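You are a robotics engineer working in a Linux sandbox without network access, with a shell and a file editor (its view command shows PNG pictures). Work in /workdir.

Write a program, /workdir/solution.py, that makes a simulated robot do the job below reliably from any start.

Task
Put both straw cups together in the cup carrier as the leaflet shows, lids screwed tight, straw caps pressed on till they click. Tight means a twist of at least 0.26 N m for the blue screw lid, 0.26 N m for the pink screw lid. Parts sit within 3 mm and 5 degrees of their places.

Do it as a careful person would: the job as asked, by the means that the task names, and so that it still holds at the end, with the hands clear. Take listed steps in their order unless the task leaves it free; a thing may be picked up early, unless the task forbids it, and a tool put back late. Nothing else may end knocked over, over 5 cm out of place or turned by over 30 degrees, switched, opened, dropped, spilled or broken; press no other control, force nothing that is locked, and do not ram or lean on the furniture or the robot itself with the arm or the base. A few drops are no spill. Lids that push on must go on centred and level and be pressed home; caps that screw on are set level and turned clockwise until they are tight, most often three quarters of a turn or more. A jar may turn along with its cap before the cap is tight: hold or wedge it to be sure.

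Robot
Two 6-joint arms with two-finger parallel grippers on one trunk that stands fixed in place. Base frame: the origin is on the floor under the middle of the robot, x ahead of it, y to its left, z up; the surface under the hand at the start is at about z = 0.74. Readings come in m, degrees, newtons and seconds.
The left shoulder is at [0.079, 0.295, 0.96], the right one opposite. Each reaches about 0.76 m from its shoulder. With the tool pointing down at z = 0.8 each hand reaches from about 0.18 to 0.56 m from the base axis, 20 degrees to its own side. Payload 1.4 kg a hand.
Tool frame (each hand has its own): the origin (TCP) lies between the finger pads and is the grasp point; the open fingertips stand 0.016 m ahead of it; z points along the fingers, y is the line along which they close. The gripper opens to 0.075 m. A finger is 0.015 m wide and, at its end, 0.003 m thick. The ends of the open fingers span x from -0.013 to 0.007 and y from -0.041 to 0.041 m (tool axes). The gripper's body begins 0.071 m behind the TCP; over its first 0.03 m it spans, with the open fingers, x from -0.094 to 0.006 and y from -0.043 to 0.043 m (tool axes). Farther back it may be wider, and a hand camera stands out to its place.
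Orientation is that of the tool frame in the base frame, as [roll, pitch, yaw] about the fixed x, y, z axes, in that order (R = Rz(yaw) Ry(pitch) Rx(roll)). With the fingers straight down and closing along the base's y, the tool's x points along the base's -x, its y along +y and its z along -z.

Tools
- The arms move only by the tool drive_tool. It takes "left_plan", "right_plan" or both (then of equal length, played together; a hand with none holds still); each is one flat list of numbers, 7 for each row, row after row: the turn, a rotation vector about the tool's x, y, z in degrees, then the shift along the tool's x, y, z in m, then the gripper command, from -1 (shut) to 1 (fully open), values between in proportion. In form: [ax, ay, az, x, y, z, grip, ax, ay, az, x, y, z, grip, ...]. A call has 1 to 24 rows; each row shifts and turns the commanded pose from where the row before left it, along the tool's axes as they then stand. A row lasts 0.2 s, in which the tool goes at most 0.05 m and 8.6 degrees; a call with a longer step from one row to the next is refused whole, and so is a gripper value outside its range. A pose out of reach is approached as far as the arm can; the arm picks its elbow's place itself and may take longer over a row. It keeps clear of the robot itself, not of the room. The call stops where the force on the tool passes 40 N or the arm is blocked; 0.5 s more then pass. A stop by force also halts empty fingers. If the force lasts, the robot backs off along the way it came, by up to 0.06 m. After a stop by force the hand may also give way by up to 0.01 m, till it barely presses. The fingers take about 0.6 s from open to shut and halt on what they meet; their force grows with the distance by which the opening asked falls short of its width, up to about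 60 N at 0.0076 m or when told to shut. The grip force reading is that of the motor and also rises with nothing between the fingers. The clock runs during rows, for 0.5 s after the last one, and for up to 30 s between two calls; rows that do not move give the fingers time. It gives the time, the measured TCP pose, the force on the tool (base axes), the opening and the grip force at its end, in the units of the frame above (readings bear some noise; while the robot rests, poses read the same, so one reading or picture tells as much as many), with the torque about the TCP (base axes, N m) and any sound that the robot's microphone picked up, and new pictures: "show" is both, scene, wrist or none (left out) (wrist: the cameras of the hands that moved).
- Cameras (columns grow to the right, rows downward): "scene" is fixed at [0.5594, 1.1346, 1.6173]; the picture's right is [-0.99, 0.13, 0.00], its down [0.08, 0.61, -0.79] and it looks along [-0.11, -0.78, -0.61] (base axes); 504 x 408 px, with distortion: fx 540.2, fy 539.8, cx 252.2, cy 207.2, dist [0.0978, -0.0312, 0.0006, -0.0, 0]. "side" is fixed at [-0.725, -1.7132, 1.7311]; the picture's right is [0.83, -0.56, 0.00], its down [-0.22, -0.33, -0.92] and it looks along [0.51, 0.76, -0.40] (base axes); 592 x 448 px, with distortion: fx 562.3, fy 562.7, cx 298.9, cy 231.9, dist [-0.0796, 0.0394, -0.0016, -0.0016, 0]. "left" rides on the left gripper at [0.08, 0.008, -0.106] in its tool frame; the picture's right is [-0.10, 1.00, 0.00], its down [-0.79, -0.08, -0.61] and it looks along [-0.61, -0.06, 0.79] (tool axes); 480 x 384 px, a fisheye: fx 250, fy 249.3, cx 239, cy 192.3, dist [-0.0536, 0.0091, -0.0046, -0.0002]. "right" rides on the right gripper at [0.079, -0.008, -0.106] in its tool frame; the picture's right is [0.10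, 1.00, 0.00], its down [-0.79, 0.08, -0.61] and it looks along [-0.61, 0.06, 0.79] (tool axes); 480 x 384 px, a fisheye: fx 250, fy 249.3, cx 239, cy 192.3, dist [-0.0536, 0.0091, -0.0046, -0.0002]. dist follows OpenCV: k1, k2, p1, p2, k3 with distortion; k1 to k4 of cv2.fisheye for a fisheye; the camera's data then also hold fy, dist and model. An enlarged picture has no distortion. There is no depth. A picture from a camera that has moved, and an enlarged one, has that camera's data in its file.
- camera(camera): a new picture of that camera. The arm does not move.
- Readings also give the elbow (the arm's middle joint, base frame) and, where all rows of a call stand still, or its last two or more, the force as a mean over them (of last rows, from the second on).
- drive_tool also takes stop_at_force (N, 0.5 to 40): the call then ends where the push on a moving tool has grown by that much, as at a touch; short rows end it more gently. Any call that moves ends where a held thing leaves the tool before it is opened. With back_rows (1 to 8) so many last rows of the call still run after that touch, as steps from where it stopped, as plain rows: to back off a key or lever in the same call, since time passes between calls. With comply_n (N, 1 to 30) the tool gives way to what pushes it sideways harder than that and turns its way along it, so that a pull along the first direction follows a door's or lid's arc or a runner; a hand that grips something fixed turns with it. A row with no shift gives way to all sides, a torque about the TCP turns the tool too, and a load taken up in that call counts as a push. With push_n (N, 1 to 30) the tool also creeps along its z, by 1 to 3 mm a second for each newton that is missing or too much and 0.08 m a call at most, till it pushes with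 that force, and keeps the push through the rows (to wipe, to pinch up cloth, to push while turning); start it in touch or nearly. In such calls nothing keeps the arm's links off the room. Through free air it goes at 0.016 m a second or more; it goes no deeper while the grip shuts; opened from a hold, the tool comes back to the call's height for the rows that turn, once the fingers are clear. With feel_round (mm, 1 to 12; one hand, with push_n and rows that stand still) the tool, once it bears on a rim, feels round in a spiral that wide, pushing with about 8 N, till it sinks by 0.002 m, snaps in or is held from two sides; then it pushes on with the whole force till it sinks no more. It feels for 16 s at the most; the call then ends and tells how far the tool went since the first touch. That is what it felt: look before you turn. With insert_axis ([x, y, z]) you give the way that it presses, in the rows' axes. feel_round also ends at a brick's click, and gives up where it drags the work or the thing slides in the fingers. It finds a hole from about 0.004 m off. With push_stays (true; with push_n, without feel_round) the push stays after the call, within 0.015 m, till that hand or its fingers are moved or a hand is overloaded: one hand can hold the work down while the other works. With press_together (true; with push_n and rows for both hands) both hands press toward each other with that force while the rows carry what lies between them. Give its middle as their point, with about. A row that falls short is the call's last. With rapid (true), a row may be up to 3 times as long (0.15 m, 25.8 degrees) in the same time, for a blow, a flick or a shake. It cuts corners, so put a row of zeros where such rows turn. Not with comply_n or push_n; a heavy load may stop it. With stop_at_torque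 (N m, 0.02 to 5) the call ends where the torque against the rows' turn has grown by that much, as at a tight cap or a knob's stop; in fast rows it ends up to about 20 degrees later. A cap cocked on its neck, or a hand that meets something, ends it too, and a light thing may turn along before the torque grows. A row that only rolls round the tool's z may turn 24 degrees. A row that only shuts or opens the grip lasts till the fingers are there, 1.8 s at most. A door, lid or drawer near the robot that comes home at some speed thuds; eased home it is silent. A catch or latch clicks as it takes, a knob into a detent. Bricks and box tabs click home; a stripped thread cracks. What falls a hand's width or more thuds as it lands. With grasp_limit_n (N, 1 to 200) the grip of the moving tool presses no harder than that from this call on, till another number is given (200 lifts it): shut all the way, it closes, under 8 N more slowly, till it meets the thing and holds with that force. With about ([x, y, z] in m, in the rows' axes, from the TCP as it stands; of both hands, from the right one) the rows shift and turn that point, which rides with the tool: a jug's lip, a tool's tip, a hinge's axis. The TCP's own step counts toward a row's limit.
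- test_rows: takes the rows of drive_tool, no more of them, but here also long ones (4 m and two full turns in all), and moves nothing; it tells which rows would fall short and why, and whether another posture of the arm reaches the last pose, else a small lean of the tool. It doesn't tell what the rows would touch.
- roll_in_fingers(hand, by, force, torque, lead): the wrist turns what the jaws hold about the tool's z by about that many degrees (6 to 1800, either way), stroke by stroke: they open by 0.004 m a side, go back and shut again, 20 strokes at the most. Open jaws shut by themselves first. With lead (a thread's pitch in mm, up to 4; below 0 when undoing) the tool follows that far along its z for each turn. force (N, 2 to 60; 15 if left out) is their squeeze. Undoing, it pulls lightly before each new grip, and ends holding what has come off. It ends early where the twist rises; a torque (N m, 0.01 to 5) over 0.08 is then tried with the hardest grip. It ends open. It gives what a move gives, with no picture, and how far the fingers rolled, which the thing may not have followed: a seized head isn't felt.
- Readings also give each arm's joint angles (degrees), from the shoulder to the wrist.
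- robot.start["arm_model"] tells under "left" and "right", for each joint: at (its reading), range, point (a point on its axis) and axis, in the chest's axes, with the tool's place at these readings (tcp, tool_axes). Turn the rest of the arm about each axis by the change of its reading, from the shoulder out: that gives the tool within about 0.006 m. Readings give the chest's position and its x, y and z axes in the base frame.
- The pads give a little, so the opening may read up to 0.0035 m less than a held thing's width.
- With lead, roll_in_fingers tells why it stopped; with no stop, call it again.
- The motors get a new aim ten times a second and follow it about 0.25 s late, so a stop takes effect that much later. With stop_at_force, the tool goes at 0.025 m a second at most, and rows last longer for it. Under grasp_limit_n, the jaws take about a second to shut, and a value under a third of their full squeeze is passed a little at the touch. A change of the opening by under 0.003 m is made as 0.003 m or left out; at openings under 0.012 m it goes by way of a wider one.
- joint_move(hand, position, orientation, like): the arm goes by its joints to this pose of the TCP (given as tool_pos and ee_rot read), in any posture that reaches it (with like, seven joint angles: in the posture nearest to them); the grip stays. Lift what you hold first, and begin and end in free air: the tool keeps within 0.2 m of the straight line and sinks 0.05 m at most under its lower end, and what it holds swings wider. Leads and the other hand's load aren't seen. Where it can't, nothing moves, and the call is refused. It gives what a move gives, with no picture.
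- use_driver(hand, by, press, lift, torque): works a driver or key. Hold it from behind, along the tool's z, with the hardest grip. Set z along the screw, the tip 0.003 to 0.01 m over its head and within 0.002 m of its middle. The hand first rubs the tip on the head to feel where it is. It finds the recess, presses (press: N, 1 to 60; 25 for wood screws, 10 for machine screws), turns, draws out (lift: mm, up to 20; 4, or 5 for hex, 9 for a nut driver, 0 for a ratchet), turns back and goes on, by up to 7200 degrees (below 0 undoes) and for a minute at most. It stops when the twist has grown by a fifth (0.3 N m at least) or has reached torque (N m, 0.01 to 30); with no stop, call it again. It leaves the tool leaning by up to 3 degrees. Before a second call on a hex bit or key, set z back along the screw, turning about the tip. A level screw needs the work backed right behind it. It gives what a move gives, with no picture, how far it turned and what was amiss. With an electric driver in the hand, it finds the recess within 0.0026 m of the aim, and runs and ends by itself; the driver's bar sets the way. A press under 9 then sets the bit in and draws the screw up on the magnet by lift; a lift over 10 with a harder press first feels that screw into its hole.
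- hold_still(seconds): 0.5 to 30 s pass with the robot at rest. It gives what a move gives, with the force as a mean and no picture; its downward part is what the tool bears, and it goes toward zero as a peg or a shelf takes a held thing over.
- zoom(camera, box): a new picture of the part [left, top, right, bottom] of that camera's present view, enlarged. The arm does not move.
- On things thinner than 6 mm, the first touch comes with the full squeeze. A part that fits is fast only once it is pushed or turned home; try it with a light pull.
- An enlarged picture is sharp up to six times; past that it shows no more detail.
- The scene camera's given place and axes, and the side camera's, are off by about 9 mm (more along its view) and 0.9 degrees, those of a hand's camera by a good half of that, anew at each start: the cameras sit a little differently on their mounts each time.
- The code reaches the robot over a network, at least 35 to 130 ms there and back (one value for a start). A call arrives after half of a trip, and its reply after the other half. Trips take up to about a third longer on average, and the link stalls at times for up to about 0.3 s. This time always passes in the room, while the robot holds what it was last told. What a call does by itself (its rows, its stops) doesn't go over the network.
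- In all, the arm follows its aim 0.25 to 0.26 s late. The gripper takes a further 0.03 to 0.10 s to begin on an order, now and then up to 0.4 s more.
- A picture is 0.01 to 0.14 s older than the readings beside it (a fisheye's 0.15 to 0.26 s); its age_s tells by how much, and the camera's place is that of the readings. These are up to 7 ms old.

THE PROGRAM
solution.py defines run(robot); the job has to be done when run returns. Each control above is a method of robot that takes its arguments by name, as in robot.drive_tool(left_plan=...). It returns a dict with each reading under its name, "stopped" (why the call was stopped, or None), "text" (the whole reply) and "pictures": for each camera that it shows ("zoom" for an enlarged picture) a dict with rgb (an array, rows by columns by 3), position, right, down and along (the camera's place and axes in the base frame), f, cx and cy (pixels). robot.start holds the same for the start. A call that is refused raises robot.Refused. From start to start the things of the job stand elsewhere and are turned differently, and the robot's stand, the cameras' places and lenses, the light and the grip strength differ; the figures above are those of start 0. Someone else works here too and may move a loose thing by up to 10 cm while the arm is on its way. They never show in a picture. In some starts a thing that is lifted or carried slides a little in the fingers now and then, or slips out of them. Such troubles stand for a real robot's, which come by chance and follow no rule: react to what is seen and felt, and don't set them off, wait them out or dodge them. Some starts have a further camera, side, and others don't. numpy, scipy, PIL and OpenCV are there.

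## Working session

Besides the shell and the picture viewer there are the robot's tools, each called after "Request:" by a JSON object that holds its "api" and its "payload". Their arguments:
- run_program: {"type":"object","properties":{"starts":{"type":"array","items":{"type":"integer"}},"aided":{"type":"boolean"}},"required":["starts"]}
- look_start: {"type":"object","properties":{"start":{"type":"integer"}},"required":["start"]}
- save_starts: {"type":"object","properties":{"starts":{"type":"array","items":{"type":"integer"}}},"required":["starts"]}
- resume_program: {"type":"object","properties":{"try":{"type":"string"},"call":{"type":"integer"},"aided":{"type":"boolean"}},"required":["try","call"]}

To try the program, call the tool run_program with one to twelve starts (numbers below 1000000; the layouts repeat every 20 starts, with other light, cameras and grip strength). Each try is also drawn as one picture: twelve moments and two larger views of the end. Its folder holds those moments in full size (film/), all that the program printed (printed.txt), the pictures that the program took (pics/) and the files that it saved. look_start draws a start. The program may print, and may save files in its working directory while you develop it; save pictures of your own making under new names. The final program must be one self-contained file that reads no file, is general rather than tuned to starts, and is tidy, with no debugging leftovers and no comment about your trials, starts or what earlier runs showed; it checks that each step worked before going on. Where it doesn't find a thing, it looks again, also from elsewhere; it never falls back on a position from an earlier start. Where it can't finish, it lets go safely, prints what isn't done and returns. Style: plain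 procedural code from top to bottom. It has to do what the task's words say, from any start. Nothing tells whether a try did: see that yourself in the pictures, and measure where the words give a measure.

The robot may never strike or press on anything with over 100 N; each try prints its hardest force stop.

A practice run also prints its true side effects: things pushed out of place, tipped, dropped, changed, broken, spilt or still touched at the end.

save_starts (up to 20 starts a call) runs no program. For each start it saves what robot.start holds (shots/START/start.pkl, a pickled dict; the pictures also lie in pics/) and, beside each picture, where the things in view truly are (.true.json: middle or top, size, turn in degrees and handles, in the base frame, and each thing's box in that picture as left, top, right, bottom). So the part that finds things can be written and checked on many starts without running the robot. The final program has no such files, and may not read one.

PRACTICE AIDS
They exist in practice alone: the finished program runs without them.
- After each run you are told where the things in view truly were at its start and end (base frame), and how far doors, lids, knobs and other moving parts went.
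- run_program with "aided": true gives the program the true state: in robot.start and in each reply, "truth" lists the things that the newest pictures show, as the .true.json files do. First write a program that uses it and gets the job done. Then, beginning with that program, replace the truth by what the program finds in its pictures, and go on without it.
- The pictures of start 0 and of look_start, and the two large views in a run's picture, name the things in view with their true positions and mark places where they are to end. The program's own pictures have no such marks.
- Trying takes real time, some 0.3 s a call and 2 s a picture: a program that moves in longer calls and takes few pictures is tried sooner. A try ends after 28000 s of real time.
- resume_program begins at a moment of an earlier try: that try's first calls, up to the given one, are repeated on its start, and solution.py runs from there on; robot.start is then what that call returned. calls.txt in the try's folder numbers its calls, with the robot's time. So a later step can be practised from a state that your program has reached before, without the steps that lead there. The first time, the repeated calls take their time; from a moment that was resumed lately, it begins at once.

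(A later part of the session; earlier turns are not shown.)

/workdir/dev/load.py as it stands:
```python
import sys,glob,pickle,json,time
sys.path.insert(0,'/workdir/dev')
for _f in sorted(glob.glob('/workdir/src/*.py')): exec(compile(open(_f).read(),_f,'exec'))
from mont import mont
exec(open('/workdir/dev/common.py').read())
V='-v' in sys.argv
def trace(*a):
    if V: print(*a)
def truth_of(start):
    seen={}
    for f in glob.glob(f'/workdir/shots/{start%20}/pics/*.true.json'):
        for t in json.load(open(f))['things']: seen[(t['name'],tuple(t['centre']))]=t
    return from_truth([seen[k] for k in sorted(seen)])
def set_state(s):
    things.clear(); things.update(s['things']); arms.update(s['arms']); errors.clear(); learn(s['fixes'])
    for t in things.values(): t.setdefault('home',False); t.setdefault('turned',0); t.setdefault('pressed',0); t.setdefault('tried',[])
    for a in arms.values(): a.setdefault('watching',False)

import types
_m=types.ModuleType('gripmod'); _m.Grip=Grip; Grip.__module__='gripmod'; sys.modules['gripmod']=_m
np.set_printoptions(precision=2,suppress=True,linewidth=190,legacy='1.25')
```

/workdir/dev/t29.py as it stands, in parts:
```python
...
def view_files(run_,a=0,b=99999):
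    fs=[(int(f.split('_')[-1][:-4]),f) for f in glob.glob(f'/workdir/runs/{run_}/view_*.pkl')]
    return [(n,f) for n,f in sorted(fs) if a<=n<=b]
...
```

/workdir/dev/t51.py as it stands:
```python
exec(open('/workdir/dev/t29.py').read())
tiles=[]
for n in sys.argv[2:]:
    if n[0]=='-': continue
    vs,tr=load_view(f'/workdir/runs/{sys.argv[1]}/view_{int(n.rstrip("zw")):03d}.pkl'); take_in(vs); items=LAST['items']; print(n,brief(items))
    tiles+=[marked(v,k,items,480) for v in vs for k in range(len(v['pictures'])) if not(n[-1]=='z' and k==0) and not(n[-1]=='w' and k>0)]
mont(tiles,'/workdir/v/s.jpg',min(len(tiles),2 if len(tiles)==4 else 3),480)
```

```bash
cd /workdir; export OMP_NUM_THREADS=1 OPENBLAS_NUM_THREADS=1; cat > /tmp/q.py <<'P'
exec(open('/workdir/dev/t29.py').read())
last=None
for n,f in view_files('025_start54',15,222):
    st,v,tr=pickle.load(open(f,'rb')); t=st['things']; p=np.r_[t['pink basket']['pose'][0][:2],t['pink cap']['pose'][0][:2],t['carrier']['pose'][0][:2]]*1000
    if last is None or abs(p-last).max()>1.5: print(n,v[0]['hand'],p.round(1),(1000*np.sqrt(np.diag(t['pink basket']['doubt'])[3:5])).round(1)); last=p
P
python3 /tmp/q.py; grep -E "^\[(1[0-9][0-9]|20[0-9]) .*look" runs/025_start54/printed.txt | grep -oE "^\[[0-9]+|look . innov \[[^]]*\]|pbasket:[0-9/.]*" | tr '\n' ' ' | sed 's/\[\([0-9]\{3\}\) /\n\1 /g' | grep pbasket; python3 dev/t51.py 025_start54 123w 209w 315 -v
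```

```text
19 right [ 428.4 -453.7  447.2 -547.   450.  -112.1] [1. 1.]
145 right [ 428.1 -453.7  444.2 -557.4  450.7 -111.8] [0.6 0.7]
176 left [ 467.4 -463.3  449.6 -554.3  450.5 -112.4] [0.7 1.9]
214 right [ 467.5 -464.8  447.2 -556.8  450.8 -111.7] [0.5 1.5]
217 right [ 430.3 -452.8  446.8 -556.6  451.1 -111.9] [3.4 3.4]
118 look l innov [ 0.1 -0.4  0.2 -1.9  0.8 -1.5] pbasket:131/0.3 
142 look r innov [ 0.3 -0.1  0.5  0.8  1.  -2.4] pbasket:131/0.9 
173 look l innov [-0.1  0.2  0.   0.6 -0.8  0.1] pbasket:62/0.5 
176 look l innov [ 0.2 -0.3 -0.2 -1.  -2.2  1.1] pbasket:31/0.5 
182 look l innov [-0.1  0.2 -0.1 -0.5 -0.4 -0.7] pbasket:55/0.4 
200 look l innov [ 0.3  0.2 -0.2  1.2  0.2 -0.5] pbasket:132/0.3 
   fit 7 [ 0.1 -0.1 -0.  -0.4 -0.2 -0.4] carrier:224/292 stand:31/41 bcup:222/285 bbasket:51/59 blid:30/33 bcap:34/34 pbasket:17/109 bbumper:76/118 pbumper:51/73 pstraw:38/50
   fit 7 [ 0.1 -0.1 -0.  -0.4 -0.2 -0.5] carrier:222/292 stand:31/41 bcup:222/285 bbasket:51/59 blid:29/33 bcap:34/34 pcap:5/68 bbumper:75/118 pbumper:51/74 pstraw:40/49
   fit 7 [ 0.1 -0.1 -0.  -0.4 -0.3 -0.5] carrier:223/292 stand:32/41 bcup:222/285 bbasket:51/57 blid:30/33 bcap:34/34 bbumper:74/118 pbumper:51/73 pstraw:38/50
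   missing {'pink basket': (array([109]), 0.16), 'pink cap': (array([68]), 0.07)}
123w carrier:223/292 stand:32/41 bcup:222/285 bbasket:51/57 blid:30/33 bcap:34/34 bbumper:74/118 pbumper:51/73 pstraw:38/50
   fit 7 [ 0.1 -0.3  0.3  2.  -0.9 -1.8] stand:64/69 pbasket:38/244 plid:92/106 pcap:39/59 pstraw:19/24
   fit 7 [ 0.  -0.2  0.4  2.1 -1.1 -1.2] stand:63/69 plid:91/105 pcap:37/59 pstraw:19/24
   missing {'pink basket': (array([244]), 0.16)}
209w stand:63/69 plid:91/105 pcap:37/59 pstraw:19/24
   fit 7 [ 0.9  0.1  0.6  1.6  2.2 -0.6] carrier:187/289 stand:57/61 plid:83/105 pcap:29/42 bbumper:49/84 bstraw:78/78 pbumper:35/68 pstraw:71/79 pcup:26/44 blid:34/203 pbasket:73/82
315 carrier:187/289 stand:57/61 plid:83/105 pcap:29/42 bbumper:49/84 bstraw:78/78 pbumper:35/68 pstraw:71/79 pcup:26/44 blid:34/203 pbasket:73/82
```

View /workdir/v/s.jpg

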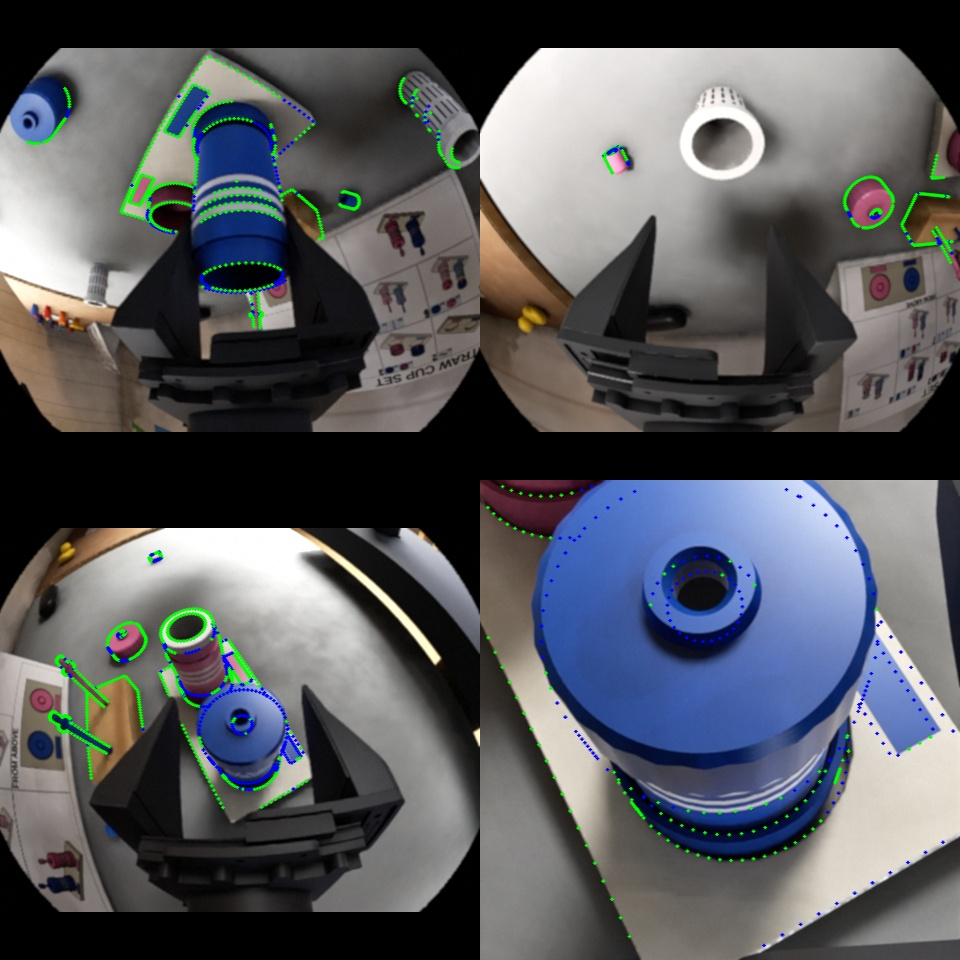

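```bash
cd /workdir; wc -l src/*.py; cat src/a_base.py src/c_motion.py
```

```text
   223 src/a_base.py
   451 src/b_vision.py
   298 src/c_motion.py
   225 src/d_look.py
   266 src/e_find.py
   223 src/f_plan.py
   427 src/g_skills.py
   114 src/h_job.py
  2227 total
"""Put two straw cups together in their carrier.

The hand cameras find the parts by fitting their known outlines. The same fit tells where
each hand truly is, so the arms' errors are learnt on the way. Lengths are in metres (shape
tables in millimetres), angles in degrees unless a rotation vector holds them.
"""
from collections import namedtuple
from contextlib import suppress
from itertools import combinations, product

import cv2
import numpy as np
from scipy.linalg import block_diag
from scipy.spatial.distance import cdist
from scipy.spatial.transform import Rotation

TABLE = 0.74
UP = np.array([0.0, 0.0, 1.0])
HANDS = ("left", "right")
COLOURS = ("blue", "pink")

things = {}
arms = {}
errors = {}
heard = []


class Trouble(Exception):
    """A step did not work out."""


# ---------------------------------------------------------------- geometry

def rot(vector):
    return cv2.Rodrigues(np.asarray(vector, float))[0]


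def rotvec(R):
    return Rotation.from_matrix(R).as_rotvec()


def about(axis, degrees):
    return rot(np.radians(degrees) * np.eye(3)["xyz".index(axis)])


def unit(v):
    return v / (np.linalg.norm(v, axis=-1, keepdims=True) + 1e-12)


def skew(v):
    return np.array([[0, -v[2], v[1]], [v[2], 0, -v[0]], [-v[1], v[0], 0]])


def angle(a, b):
    return np.degrees(np.arccos(np.clip(unit(a) @ unit(b), -1, 1)))


def swing(a, b):
    """The shortest turn that takes direction a to direction b."""
    return rot(unit(np.cross(a, b)) * np.radians(angle(a, b)))


def compose(a, b):
    return a[0] + a[1] @ b[0], a[1] @ b[1]


def inverse(a):
    return -a[1].T @ a[0], a[1].T


def shifted(pose, by):
    return pose[0] + by, pose[1]


def point_on(pose, height):
    return pose[0] + height * pose[1][:, 2]


def twisted(pose, twist):
    return pose[0] + twist[3:], rot(twist[:3]) @ pose[1]


def twist_between(a, b):
    return np.r_[rotvec(b[1] @ a[1].T), b[0] - a[0]]


# ---------------------------------------------------------------- the arms' kinematics

SIDE = {"left": 1, "right": -1}
FINGERS_DOWN = np.diag([-1.0, 1.0, -1.0])
WRIST_TO_TCP = np.array([-0.044, 0.0, -0.1663])
STRAIGHT_ELBOW = 13.76
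JOINT_LOW = np.array([-140.0, -88, 18, -88, -88, -118])
JOINT_HIGH = np.array([140.0, 118, 175, 88, 88, 118])


def arm_base(hand):
    return np.array([0.06, 0.3 * SIDE[hand], 0.96])


def chain(hand, q):
    """A point on each joint's axis, the axes, and the tool's pose."""
    base = arm_base(hand)
    R1 = about("z", q[0])
    shoulder = base + 0.02 * R1[:, 0]
    elbow = shoulder + 0.264 * (R1 @ about("y", q[1]))[:, 2]
    forearm_end = elbow + R1 @ about("y", q[1] + q[2] - 90) @ [0.245, 0, 0.06]
    R4 = R1 @ about("y", q[1] + q[2] + q[3] - 180)
    wrist = forearm_end - 0.074 * R4[:, 2]
    R6 = R4 @ about("x", q[4]) @ about("z", q[5])
    points = np.array([base, shoulder, elbow, forearm_end, wrist, wrist])
    axes = np.array([UP, R1[:, 1], R1[:, 1], R1[:, 1], R4[:, 0], R6[:, 2]])
    return points, axes, (wrist + R6 @ WRIST_TO_TCP, R6 @ FINGERS_DOWN)


def tool_at(hand, q):
    return chain(hand, q)[2]


def jacobian(hand, q):
    points, axes, (tcp, _) = chain(hand, q)
    return np.vstack([axes.T, np.cross(axes, tcp - points).T])


def joints_for(hand, pose):
    """The joint angles for a tool pose; out of reach, the arm points there with a straight elbow."""
    G = pose[1] @ FINGERS_DOWN
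    w = pose[0] - G @ WRIST_TO_TCP - arm_base(hand)
    turn = np.degrees(np.arctan2(w[1], w[0]))
    M = about("z", -turn) @ G
    pitch = np.arctan2(M[0, 2], M[2, 2])
    lean, roll = -np.arcsin(np.clip(M[1, 2], -1, 1)), np.arctan2(M[1, 0], M[1, 1])
    out, up = np.hypot(w[0], w[1]) - 0.02 + 0.074 * np.sin(pitch), w[2] + 0.074 * np.cos(pitch)
    span, upper, fore = np.hypot(out, up), 0.264, np.hypot(0.245, 0.06)
    bend = np.arccos(np.clip((span ** 2 - upper ** 2 - fore ** 2) / (2 * upper * fore), -1, 1))
    lift = np.arctan2(out, up) - np.arctan2(fore * np.sin(bend), upper + fore * np.cos(bend))
    lift, bend, pitch, lean, roll = np.degrees([lift, bend, pitch, lean, roll])
    elbow = bend + STRAIGHT_ELBOW
    return np.array([turn, lift, elbow, pitch - lift - elbow + 180, lean, roll])


def joint_room(q):
    """Degrees to the nearest joint limit; a nearly straight elbow counts as one."""
    return min((q - JOINT_LOW).min(), (JOINT_HIGH - q).min(), (q[2] - 30) / 2)


# ---------------------------------------------------------------- where the hands truly are
# The true pose differs from the read one by a twist. That twist is a Gaussian process over
# the postures: offsets and slow drifts of the joints, their play, and errors of the mounts.

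JOINT_OFFSET = np.radians([1.0, 1.0, 1.2, 2.0, 2.0, 3.0])
JOINT_DRIFT = np.radians([0.3, 0.4, 0.4, 0.5, 0.5, 0.5])
JOINT_PLAY = np.radians([0.15, 0.12, 0.12, 0.2, 0.2, 0.25])
MOUNT_ERROR = np.r_[np.radians([0.7, 0.7, 0.7]), 0.003, 0.003, 0.003]
TOOL_ERROR = np.r_[np.radians([0.7, 0.7, 0.7]), 0.001, 0.001, 0.001]
LOOSE_ERROR = np.r_[np.radians([0.3, 0.3, 0.3]), 0.001, 0.001, 0.001]
MAP_ERROR = np.r_[0, 0, np.radians(3), 0.02, 0.02, 0.005]


def posture(hand, q):
    """What the error process needs to know about a posture."""
    tcp, R = tool_at(hand, q)

    def lever(point):
        return np.block([[np.eye(3), np.zeros((3, 3))], [-skew(tcp - point), np.eye(3)]])

    J = jacobian(hand, q)
    fixed = np.hstack([J * JOINT_OFFSET, lever(arm_base(hand)) * MOUNT_ERROR,
                       np.kron(np.eye(2), R) * TOOL_ERROR])
    return dict(hand=hand, q=q, J=J, fixed=fixed, map=lever([0.45, 0, TABLE]) * MAP_ERROR,
                travel=arms[hand]["travel"] + abs(q - arms[hand]["q"]))


def covariance(rows, columns):
    def stack(postures, key):
        return np.array([p[key] for p in postures])

    def outer(key, weight=None):
        a, b = stack(rows, key), stack(columns, key)
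        if weight is None:
            return np.einsum("aik,bjk->aibj", a, b)
        return np.einsum("aik,abk,bjk->aibj", a, weight, b)

    apart = stack(rows, "q")[:, None] - stack(columns, "q")
    near = np.exp(-0.5 * ((apart / 45) ** 2).sum(2))
    moved = abs(stack(rows, "travel")[:, None] - stack(columns, "travel"))
    joints = near[..., None] * JOINT_DRIFT ** 2 + np.exp(-moved / 6) * JOINT_PLAY ** 2
    own = outer("fixed") + outer("J", joints) + np.einsum("ab,ij->aibj", near, np.diag(LOOSE_ERROR ** 2))
    same = stack(rows, "hand")[:, None] == stack(columns, "hand")
    return (own * same[:, None, :, None] + outer("map")).reshape(6 * len(rows), -1)


def learn(fixes):
    """Take in fixes: postures with the information on their twist, and that times the twist (evidence)."""
    own = [[fix for fix in errors.get("fixes", []) + fixes if fix["hand"] == hand] for hand in HANDS]
    fixes = [fix for series in own for fix in series[:6] + series[6:][-34:]]
    known = block_diag(*[fix["information"] for fix in fixes])
    gain = np.linalg.inv(np.eye(len(known)) + known @ covariance(fixes, fixes))
    errors.update(fixes=fixes, weights=gain @ np.concatenate([fix["evidence"] for fix in fixes]), certainty=gain @ known)


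def errors_at(postures):
    """The expected twists from the read poses to the true ones, and their covariance."""
    prior = covariance(postures, postures)
    if not errors:
        return np.zeros((len(postures), 6)), prior
    link = covariance(postures, errors["fixes"])
    return (link @ errors["weights"]).reshape(-1, 6), prior - link @ errors["certainty"] @ link.T


def true_pose(hand, q=None):
    q = arms[hand]["q"] if q is None else q
    return twisted(tool_at(hand, q), errors_at([posture(hand, q)])[0][0])


def true_joints(hand, pose):
    """The joint readings at which the tool truly has this pose."""
    q = joints_for(hand, pose)
    for _ in range(2):
        q = joints_for(hand, twisted(pose, -errors_at([posture(hand, q)])[0][0]))
    return q


# ---------------------------------------------------------------- room for the arms

# The robot's own plate, and what lies beyond the work table: lowest and highest corners.
KEEP_OUT = np.array([[(-0.2, -0.5, 0.8), (0.175, 0.5, 0.895)], [(0.79, -1, 0.7), (1.2, 1, 0.9)],
                     [(0, 0.67, 0.7), (1.2, 1, 0.85)], [(0, -1, 0.7), (1.2, -0.67, 0.85)]])
BODY = np.array([(x, y, -86, 18) for x in (-77, -44, -11) for y in (-36, -12, 12, 36)]
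                + [(-44, 0, z, 33) for z in (-115, -145)]
                + [(15, 0, -114, 14), (45, 0, -114, 12), (87, 0, -116, 23)]) / 1000
FINGER = np.array([(x, thick / 2, z, thick / 2)
                   for z, thick in ((14, 3), (7, 4), (0, 5), (-8, 7), (-16, 9), (-26, 15), (-38, 22), (-54, 28))
                   for x in np.linspace(7 - thick / 2, 0.87 * z - 18 + thick / 2, 4)]) / 1000


def placed(spheres, pose):
    return np.c_[spheres[:, :3] @ pose[1].T + pose[0], spheres[:, 3]]


def arm_spheres(hand, q, gap):
    """Spheres (x, y, z, radius) that fill the arm, and those that fill its fingers."""
    points, axes, tool = chain(hand, q)
    links = np.vstack([np.linspace(points[2], points[3], 6), points[4], points[4] + 0.05 * axes[4]])
    finger = FINGER + [0, gap / 2, 0, 0]
    return (np.vstack([np.c_[links, np.full(len(links), 0.036)], placed(BODY, tool)]),
            placed(np.vstack([finger, finger * [1, -1, 1, 1]]), tool))


def load_spheres(hand):
    """Points all over what a hand holds, in its tool frame."""
    spheres, part = [], things.get(held_by(hand))
    if part is None:
        return np.zeros((0, 4))
    for radius, low, high in solids(part["kind"]):
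        for z in np.linspace(low, high, 2 + int((high - low) / 0.015)):
            turns = np.linspace(0, 2 * np.pi, 12 if radius > 0.01 else 3, endpoint=False)
            spheres += [(radius * np.cos(turn), radius * np.sin(turn), z, 0) for turn in turns]
    return placed(np.array(spheres), part["in_hand"])


def boxes_of(named, boxes=()):
    """Things as rounded boxes: names, middles, axes, half sizes and radii."""
    boxes = list(boxes)
    for name, thing in named.items():
        p, R = thing["pose"]
        for solid in solids(thing["kind"]):
            radius, low, high = (solid[0], solid[1] * UP, solid[2] * UP) if len(solid) == 3 else (0, *solid)
            boxes.append((name, p + R @ (low + high) / 2, R, (high - low) / 2, radius))
    return dict(zip(("names", "middle", "axes", "half", "radius"), map(np.array, zip(*boxes))))


def obstacles(hand, leave_out=(), parked=True):
    """All that a hand may hit: the surroundings, the things and the other arm, parked or as it is."""
    fixed = [("", (low + high) / 2, np.eye(3), (high - low) / 2, 0) for low, high in KEEP_OUT]
    world = boxes_of({name: thing for name, thing in things.items() if name not in leave_out and not carried(name)}, fixed)
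    other = other_hand(hand)
    world["arm"] = arm_spheres(other, PARKED[other] if parked else joints_for(other, true_pose(other)), WIDE_OPEN)
    return world


def distances(spheres, world):
    """The distance of the spheres from each of the boxes."""
    beyond = np.maximum(abs((spheres[:, :3] - world["middle"][:, None]) @ world["axes"]) - world["half"][:, None], 0)
    across = np.maximum(np.hypot(beyond[..., 0], beyond[..., 1]) - world["radius"][:, None], 0)
    return (np.hypot(across, beyond[..., 2]) - spheres[:, 3]).min(1)


def spacing(spheres, others):
    """The distance of each of the spheres from the nearest of some others."""
    return (cdist(spheres[:, :3], others[:, :3]) - others[:, 3]).min(1) - spheres[:, 3]


def clearance(hand, q, gap, world, touching=None, load=None):
    """How far the arm and its load keep from everything; the fingers may be at the things in touching."""
    body, fingers = arm_spheres(hand, q, gap)
    if load is not None:
        fingers = np.vstack([fingers, placed(load, tool_at(hand, q))])
    gaps = [distances(body, world).min(), (body[:, 2] - body[:, 3]).min() - TABLE]
    if touching is None:
        gaps += [distances(fingers, world).min(), (fingers[:, 2] - fingers[:, 3]).min() - TABLE]
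    else:
        gaps.append(distances(fingers, world)[~np.isin(world["names"], touching)].min())
    own, other = np.vstack([body, fingers[::3]]), np.vstack([world["arm"][0], world["arm"][1][::3]])
    return min(*gaps, spacing(own, other).min())


def raised(hand, q, lift, back=0):
    """The joints for the tool so much higher and drawn back, tipped outward as far as the reach needs."""
    p, R = tool_at(hand, q)
    for tip in range(0, 60, 6):
        higher = joints_for(hand, (p + lift * UP - back * R[:, 2], rot(-np.radians(tip) * about("z", q[0])[:, 1]) @ R))
        if joint_room(higher) > min(3, joint_room(q) - 0.1):
            return higher
    return q


def dense(corners, degrees=2.5):
    path = [corners[0]]
    for a, b in zip(corners, corners[1:]):
        path += list(np.linspace(a, b, 2 + int(abs(b - a).max() / degrees))[1:])


def route(hand, goal):
    """A path of joint angles to a pose, over whatever stands between."""
    start, end, gap = joints_for(hand, true_pose(hand)), joints_for(hand, goal), arms[hand]["gap"]
    world, load = obstacles(hand, parked=False), load_spheres(hand)
    ends = [(tool_at(hand, q)[0], clearance(hand, q, gap, world, load=load) - 0.003) for q in (start, end)]
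    detours = [(lift, 0) for lift in (0, 0.04, 0.08, 0.13, 0.19)] + [(0, 0.09), (0.05, 0.09)]
    best, best_margin = None, -0.015
    for first, second in sorted(product(detours, detours), key=np.sum):
        path, margin = dense([start, raised(hand, start, *first), raised(hand, end, *second), end]), 1
        for q in path:
            wanted = min(0.03, *(room + 0.25 * np.linalg.norm((tool_at(hand, q)[0] - p)[:2]) for p, room in ends))
            margin = min(margin, clearance(hand, q, gap, world, load=load) - wanted)
            if margin <= best_margin:
                break
        else:
            best, best_margin = path, margin
            if margin >= 0:
                break
    if best is None:
        raise Trouble(f"no free way for the {hand} hand")
    return best


# ---------------------------------------------------------------- moving
# Each joint is a spring with friction. Its command is set ahead of the wanted angle by the lag
# that friction causes, and by the deflection that gives a wanted force.

STIFFNESS = np.radians([80, 80, 80, 10, 10, 10])
FRICTION = np.array([0.3, 0.89, 0.51, 0.45, 0.44, 0.43])
FRICTION_ONSET = np.array([0.15, 0.05, 0.07, 0.11, 0.11, 0.08])
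SAG = np.array([0, -0.24, 0, -0.07, 0, 0])
WIDE_OPEN = 0.075
PARKED = {hand: np.array([40.0 * SIDE[hand], -5, 100, 70, 0, 0]) for hand in HANDS}


def other_hand(hand):
    return HANDS[1 - HANDS.index(hand)]


def held_by(hand):
    return next((name for name, thing in things.items() if thing["held"] == hand), None)


def joints_read(reply, hand):
    turn = Rotation.from_euler("xyz", reply[hand + "_ee_rot"], degrees=True)
    return joints_for(hand, (np.array(reply[hand + "_tool_pos"]), turn.as_matrix()))


def note(reply):
    heard.append(reply.get("heard") or "")
    for hand, arm in arms.items():
        q = joints_read(reply, hand)
        arm.update(q=q, travel=arm["travel"] + abs(q - arm["q"]), gap=reply[hand + "_finger_gap"],
                   force=np.array(reply[hand + "_ft_force"]), torque=np.array(reply[hand + "_torque"]))


def send(robot, aims, still=1, **options):
    """Command each hand through its list of joint angles."""
    plans, count = {}, max(map(len, aims.values())) + still
    for hand, path in aims.items():
        arm, rows = arms[hand], []
        for aim in path:
            step = twist_between(tool_at(hand, arm["aim"]), tool_at(hand, aim))
            pose = tool_at(hand, arm["aim"])
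            parts = 1 + int(max(np.degrees(np.linalg.norm(step[:3])) / 8.5, np.linalg.norm(step[3:]) / 0.049))
            for _ in range(parts):
                rows.append([*np.degrees(step[:3] @ pose[1]) / parts, *step[3:] @ pose[1] / parts, arm["grip"]])
                pose = twisted(pose, step / parts)
            arm["aim"] = aim
        plans[hand], count = rows, max(count, len(rows) + still)
    for hand, rows in plans.items():
        rows += [[0] * 6 + [arms[hand]["grip"]]] * (count - len(rows))
    for i in range(0, count, 24):
        reply = robot.drive_tool(**{hand + "_plan": np.ravel(rows[i:i + 24]).tolist() for hand, rows in plans.items()},
                                 **options)
        note(reply)
        if reply["stopped"]:
            for hand in aims:
                arms[hand].update(aim=arms[hand]["q"] + SAG, lag=np.zeros(6))
            raise Trouble(reply["stopped"])


def paced(hand, path, speed):
    """Points on a path of joint angles, one for each row, with a gentle start and end."""
    poses = [tool_at(hand, q) for q in path]
    steps = np.array([twist_between(a, b) for a, b in zip(poses, poses[1:])])
    rows = np.maximum(np.degrees(np.linalg.norm(steps[:, :3], axis=1)) / 7.5, np.linalg.norm(steps[:, 3:], axis=1) / speed / 0.2)
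    along = np.r_[0, np.cumsum(rows + 1e-9)]
    count = int(along[-1] + 2.3) if along[-1] > 0.5 else 1
    pace = np.cumsum(np.minimum(1, 0.4 * np.minimum(np.arange(1, count + 1), np.arange(count, 0, -1))))
    return np.array([np.interp(pace / pace[-1] * along[-1], along, column) for column in np.transpose(path)]).T


def deflection(hand, q, force, twist=0):
    """How far the command must lie ahead for the fingers to push down with a force and to twist clockwise."""
    push = -force * UP
    return jacobian(hand, q).T @ np.r_[np.cross(PINCH * tool_at(hand, q)[1][:, 2], push) - twist * UP, push] / STIFFNESS


def follow(robot, paths, speed=0.22, still=1, force=0):
    """Move along paths of joint angles, which are meant as those of an arm without errors."""
    aims = {}
    for hand, path in paths.items():
        arm, aims[hand] = arms[hand], []
        before = arm["q"]
        for point in paced(hand, path, speed):
            q = true_joints(hand, tool_at(hand, point))
            arm["lag"] = arm["lag"] + (np.sign(q - before) * FRICTION - arm["lag"]) * (1 - np.exp(-abs(q - before) / FRICTION_ONSET))
            aims[hand].append(np.clip(q + arm["lag"] + SAG + deflection(hand, q, force), JOINT_LOW, JOINT_HIGH))
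            before = q
    send(robot, aims, still)


def settle_lag(hand, start):
    """After a free move, bring the believed command into line with where the arm has got to."""
    arm = arms[hand]
    trust = np.exp(-abs(arm["q"] - start) / 1.5)
    seen = np.clip(arm["aim"] - arm["q"] - SAG, -1.2 * FRICTION, 1.2 * FRICTION)
    arm["lag"] = trust * seen + (1 - trust) * arm["lag"]
    arm["aim"] = arm["q"] + arm["lag"] + SAG


def line(hand, goal):
    start = true_pose(hand)
    twist = twist_between(start, goal)
    count = 2 + int(np.linalg.norm(twist[3:]) / 0.01 + np.linalg.norm(twist[:3]) / 0.05)
    path = [joints_for(hand, twisted(start, share * twist)) for share in np.linspace(0, 1, count)]
    if min(map(joint_room, path[1:])) < -1:
        raise Trouble(f"out of the {hand} hand's reach")
    return path


def move_freely(robot, paths, speed=0.22, still=1):
    starts = {hand: arms[hand]["q"] for hand in paths}
    follow(robot, paths, speed, still)
    for hand, start in starts.items():
        settle_lag(hand, start)


def move(robot, hand, goal, speed=0.1, still=1):
    """Move straight to a pose through free air."""
    move_freely(robot, {hand: line(hand, goal)}, speed, still)


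def rise(robot, hand, lift):
    """Take the tool up, tipping it if the reach needs that."""
    q = joints_for(hand, true_pose(hand))
    path = [raised(hand, q, share * lift) for share in np.linspace(0, 1, 2 + int(lift / 0.01))]
    move_freely(robot, {hand: path}, 0.08)


def turn_joints(robot, hand, turns):
    """Turn some joints by a little, and leave the others stuck where they are."""
    arm = arms[hand]
    lag = np.where(turns == 0, arm["lag"], np.sign(turns) * FRICTION)
    rows = 1 + int(abs(turns).max() / 0.6)
    send(robot, {hand: np.linspace(arm["aim"], arm["aim"] + turns + 0.8 * (lag - arm["lag"]), rows + 1)[1:]})
    arm["lag"] = lag


def travel(robot, hand, goal):
    """Go to a pose over the things on the table; a hand that is watching makes room first."""
    arms[hand]["watching"] = False
    if arms[other_hand(hand)]["watching"]:
        park(robot, other_hand(hand))
    move_freely(robot, {hand: route(hand, goal)}, still=2)


def park(robot, hand):
    parked = tool_at(hand, PARKED[hand])
    if np.linalg.norm(true_pose(hand)[0] - parked[0]) > 0.04:
        travel(robot, hand, parked)


def set_gap(robot, hand, gap, rows=3):
    arms[hand]["grip"] = float(np.clip(2 * gap / WIDE_OPEN - 1, -1, 1))
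    send(robot, {hand: []}, rows)


def shut(robot, hand, force):
    arms[hand]["grip"] = -1.0
    send(robot, {hand: []}, 5, grasp_limit_n=force)


def press(robot, hand, force, pose=None, rows=4, still=2):
    """Change the push on something that holds the tool at a pose."""
    arm = arms[hand]
    q = arm["q"] if pose is None else true_joints(hand, pose)
    arm["lag"] = np.zeros(6)
    send(robot, {hand: np.linspace(arm["aim"], q + SAG + deflection(hand, q, force), rows + 1)[1:]}, still)


def unload(robot, hand, pose=None):
    press(robot, hand, 0, pose, 3, 1)
    arms[hand]["lag"] = np.clip(arms[hand]["aim"] - arms[hand]["q"] - SAG, -FRICTION, FRICTION)
```

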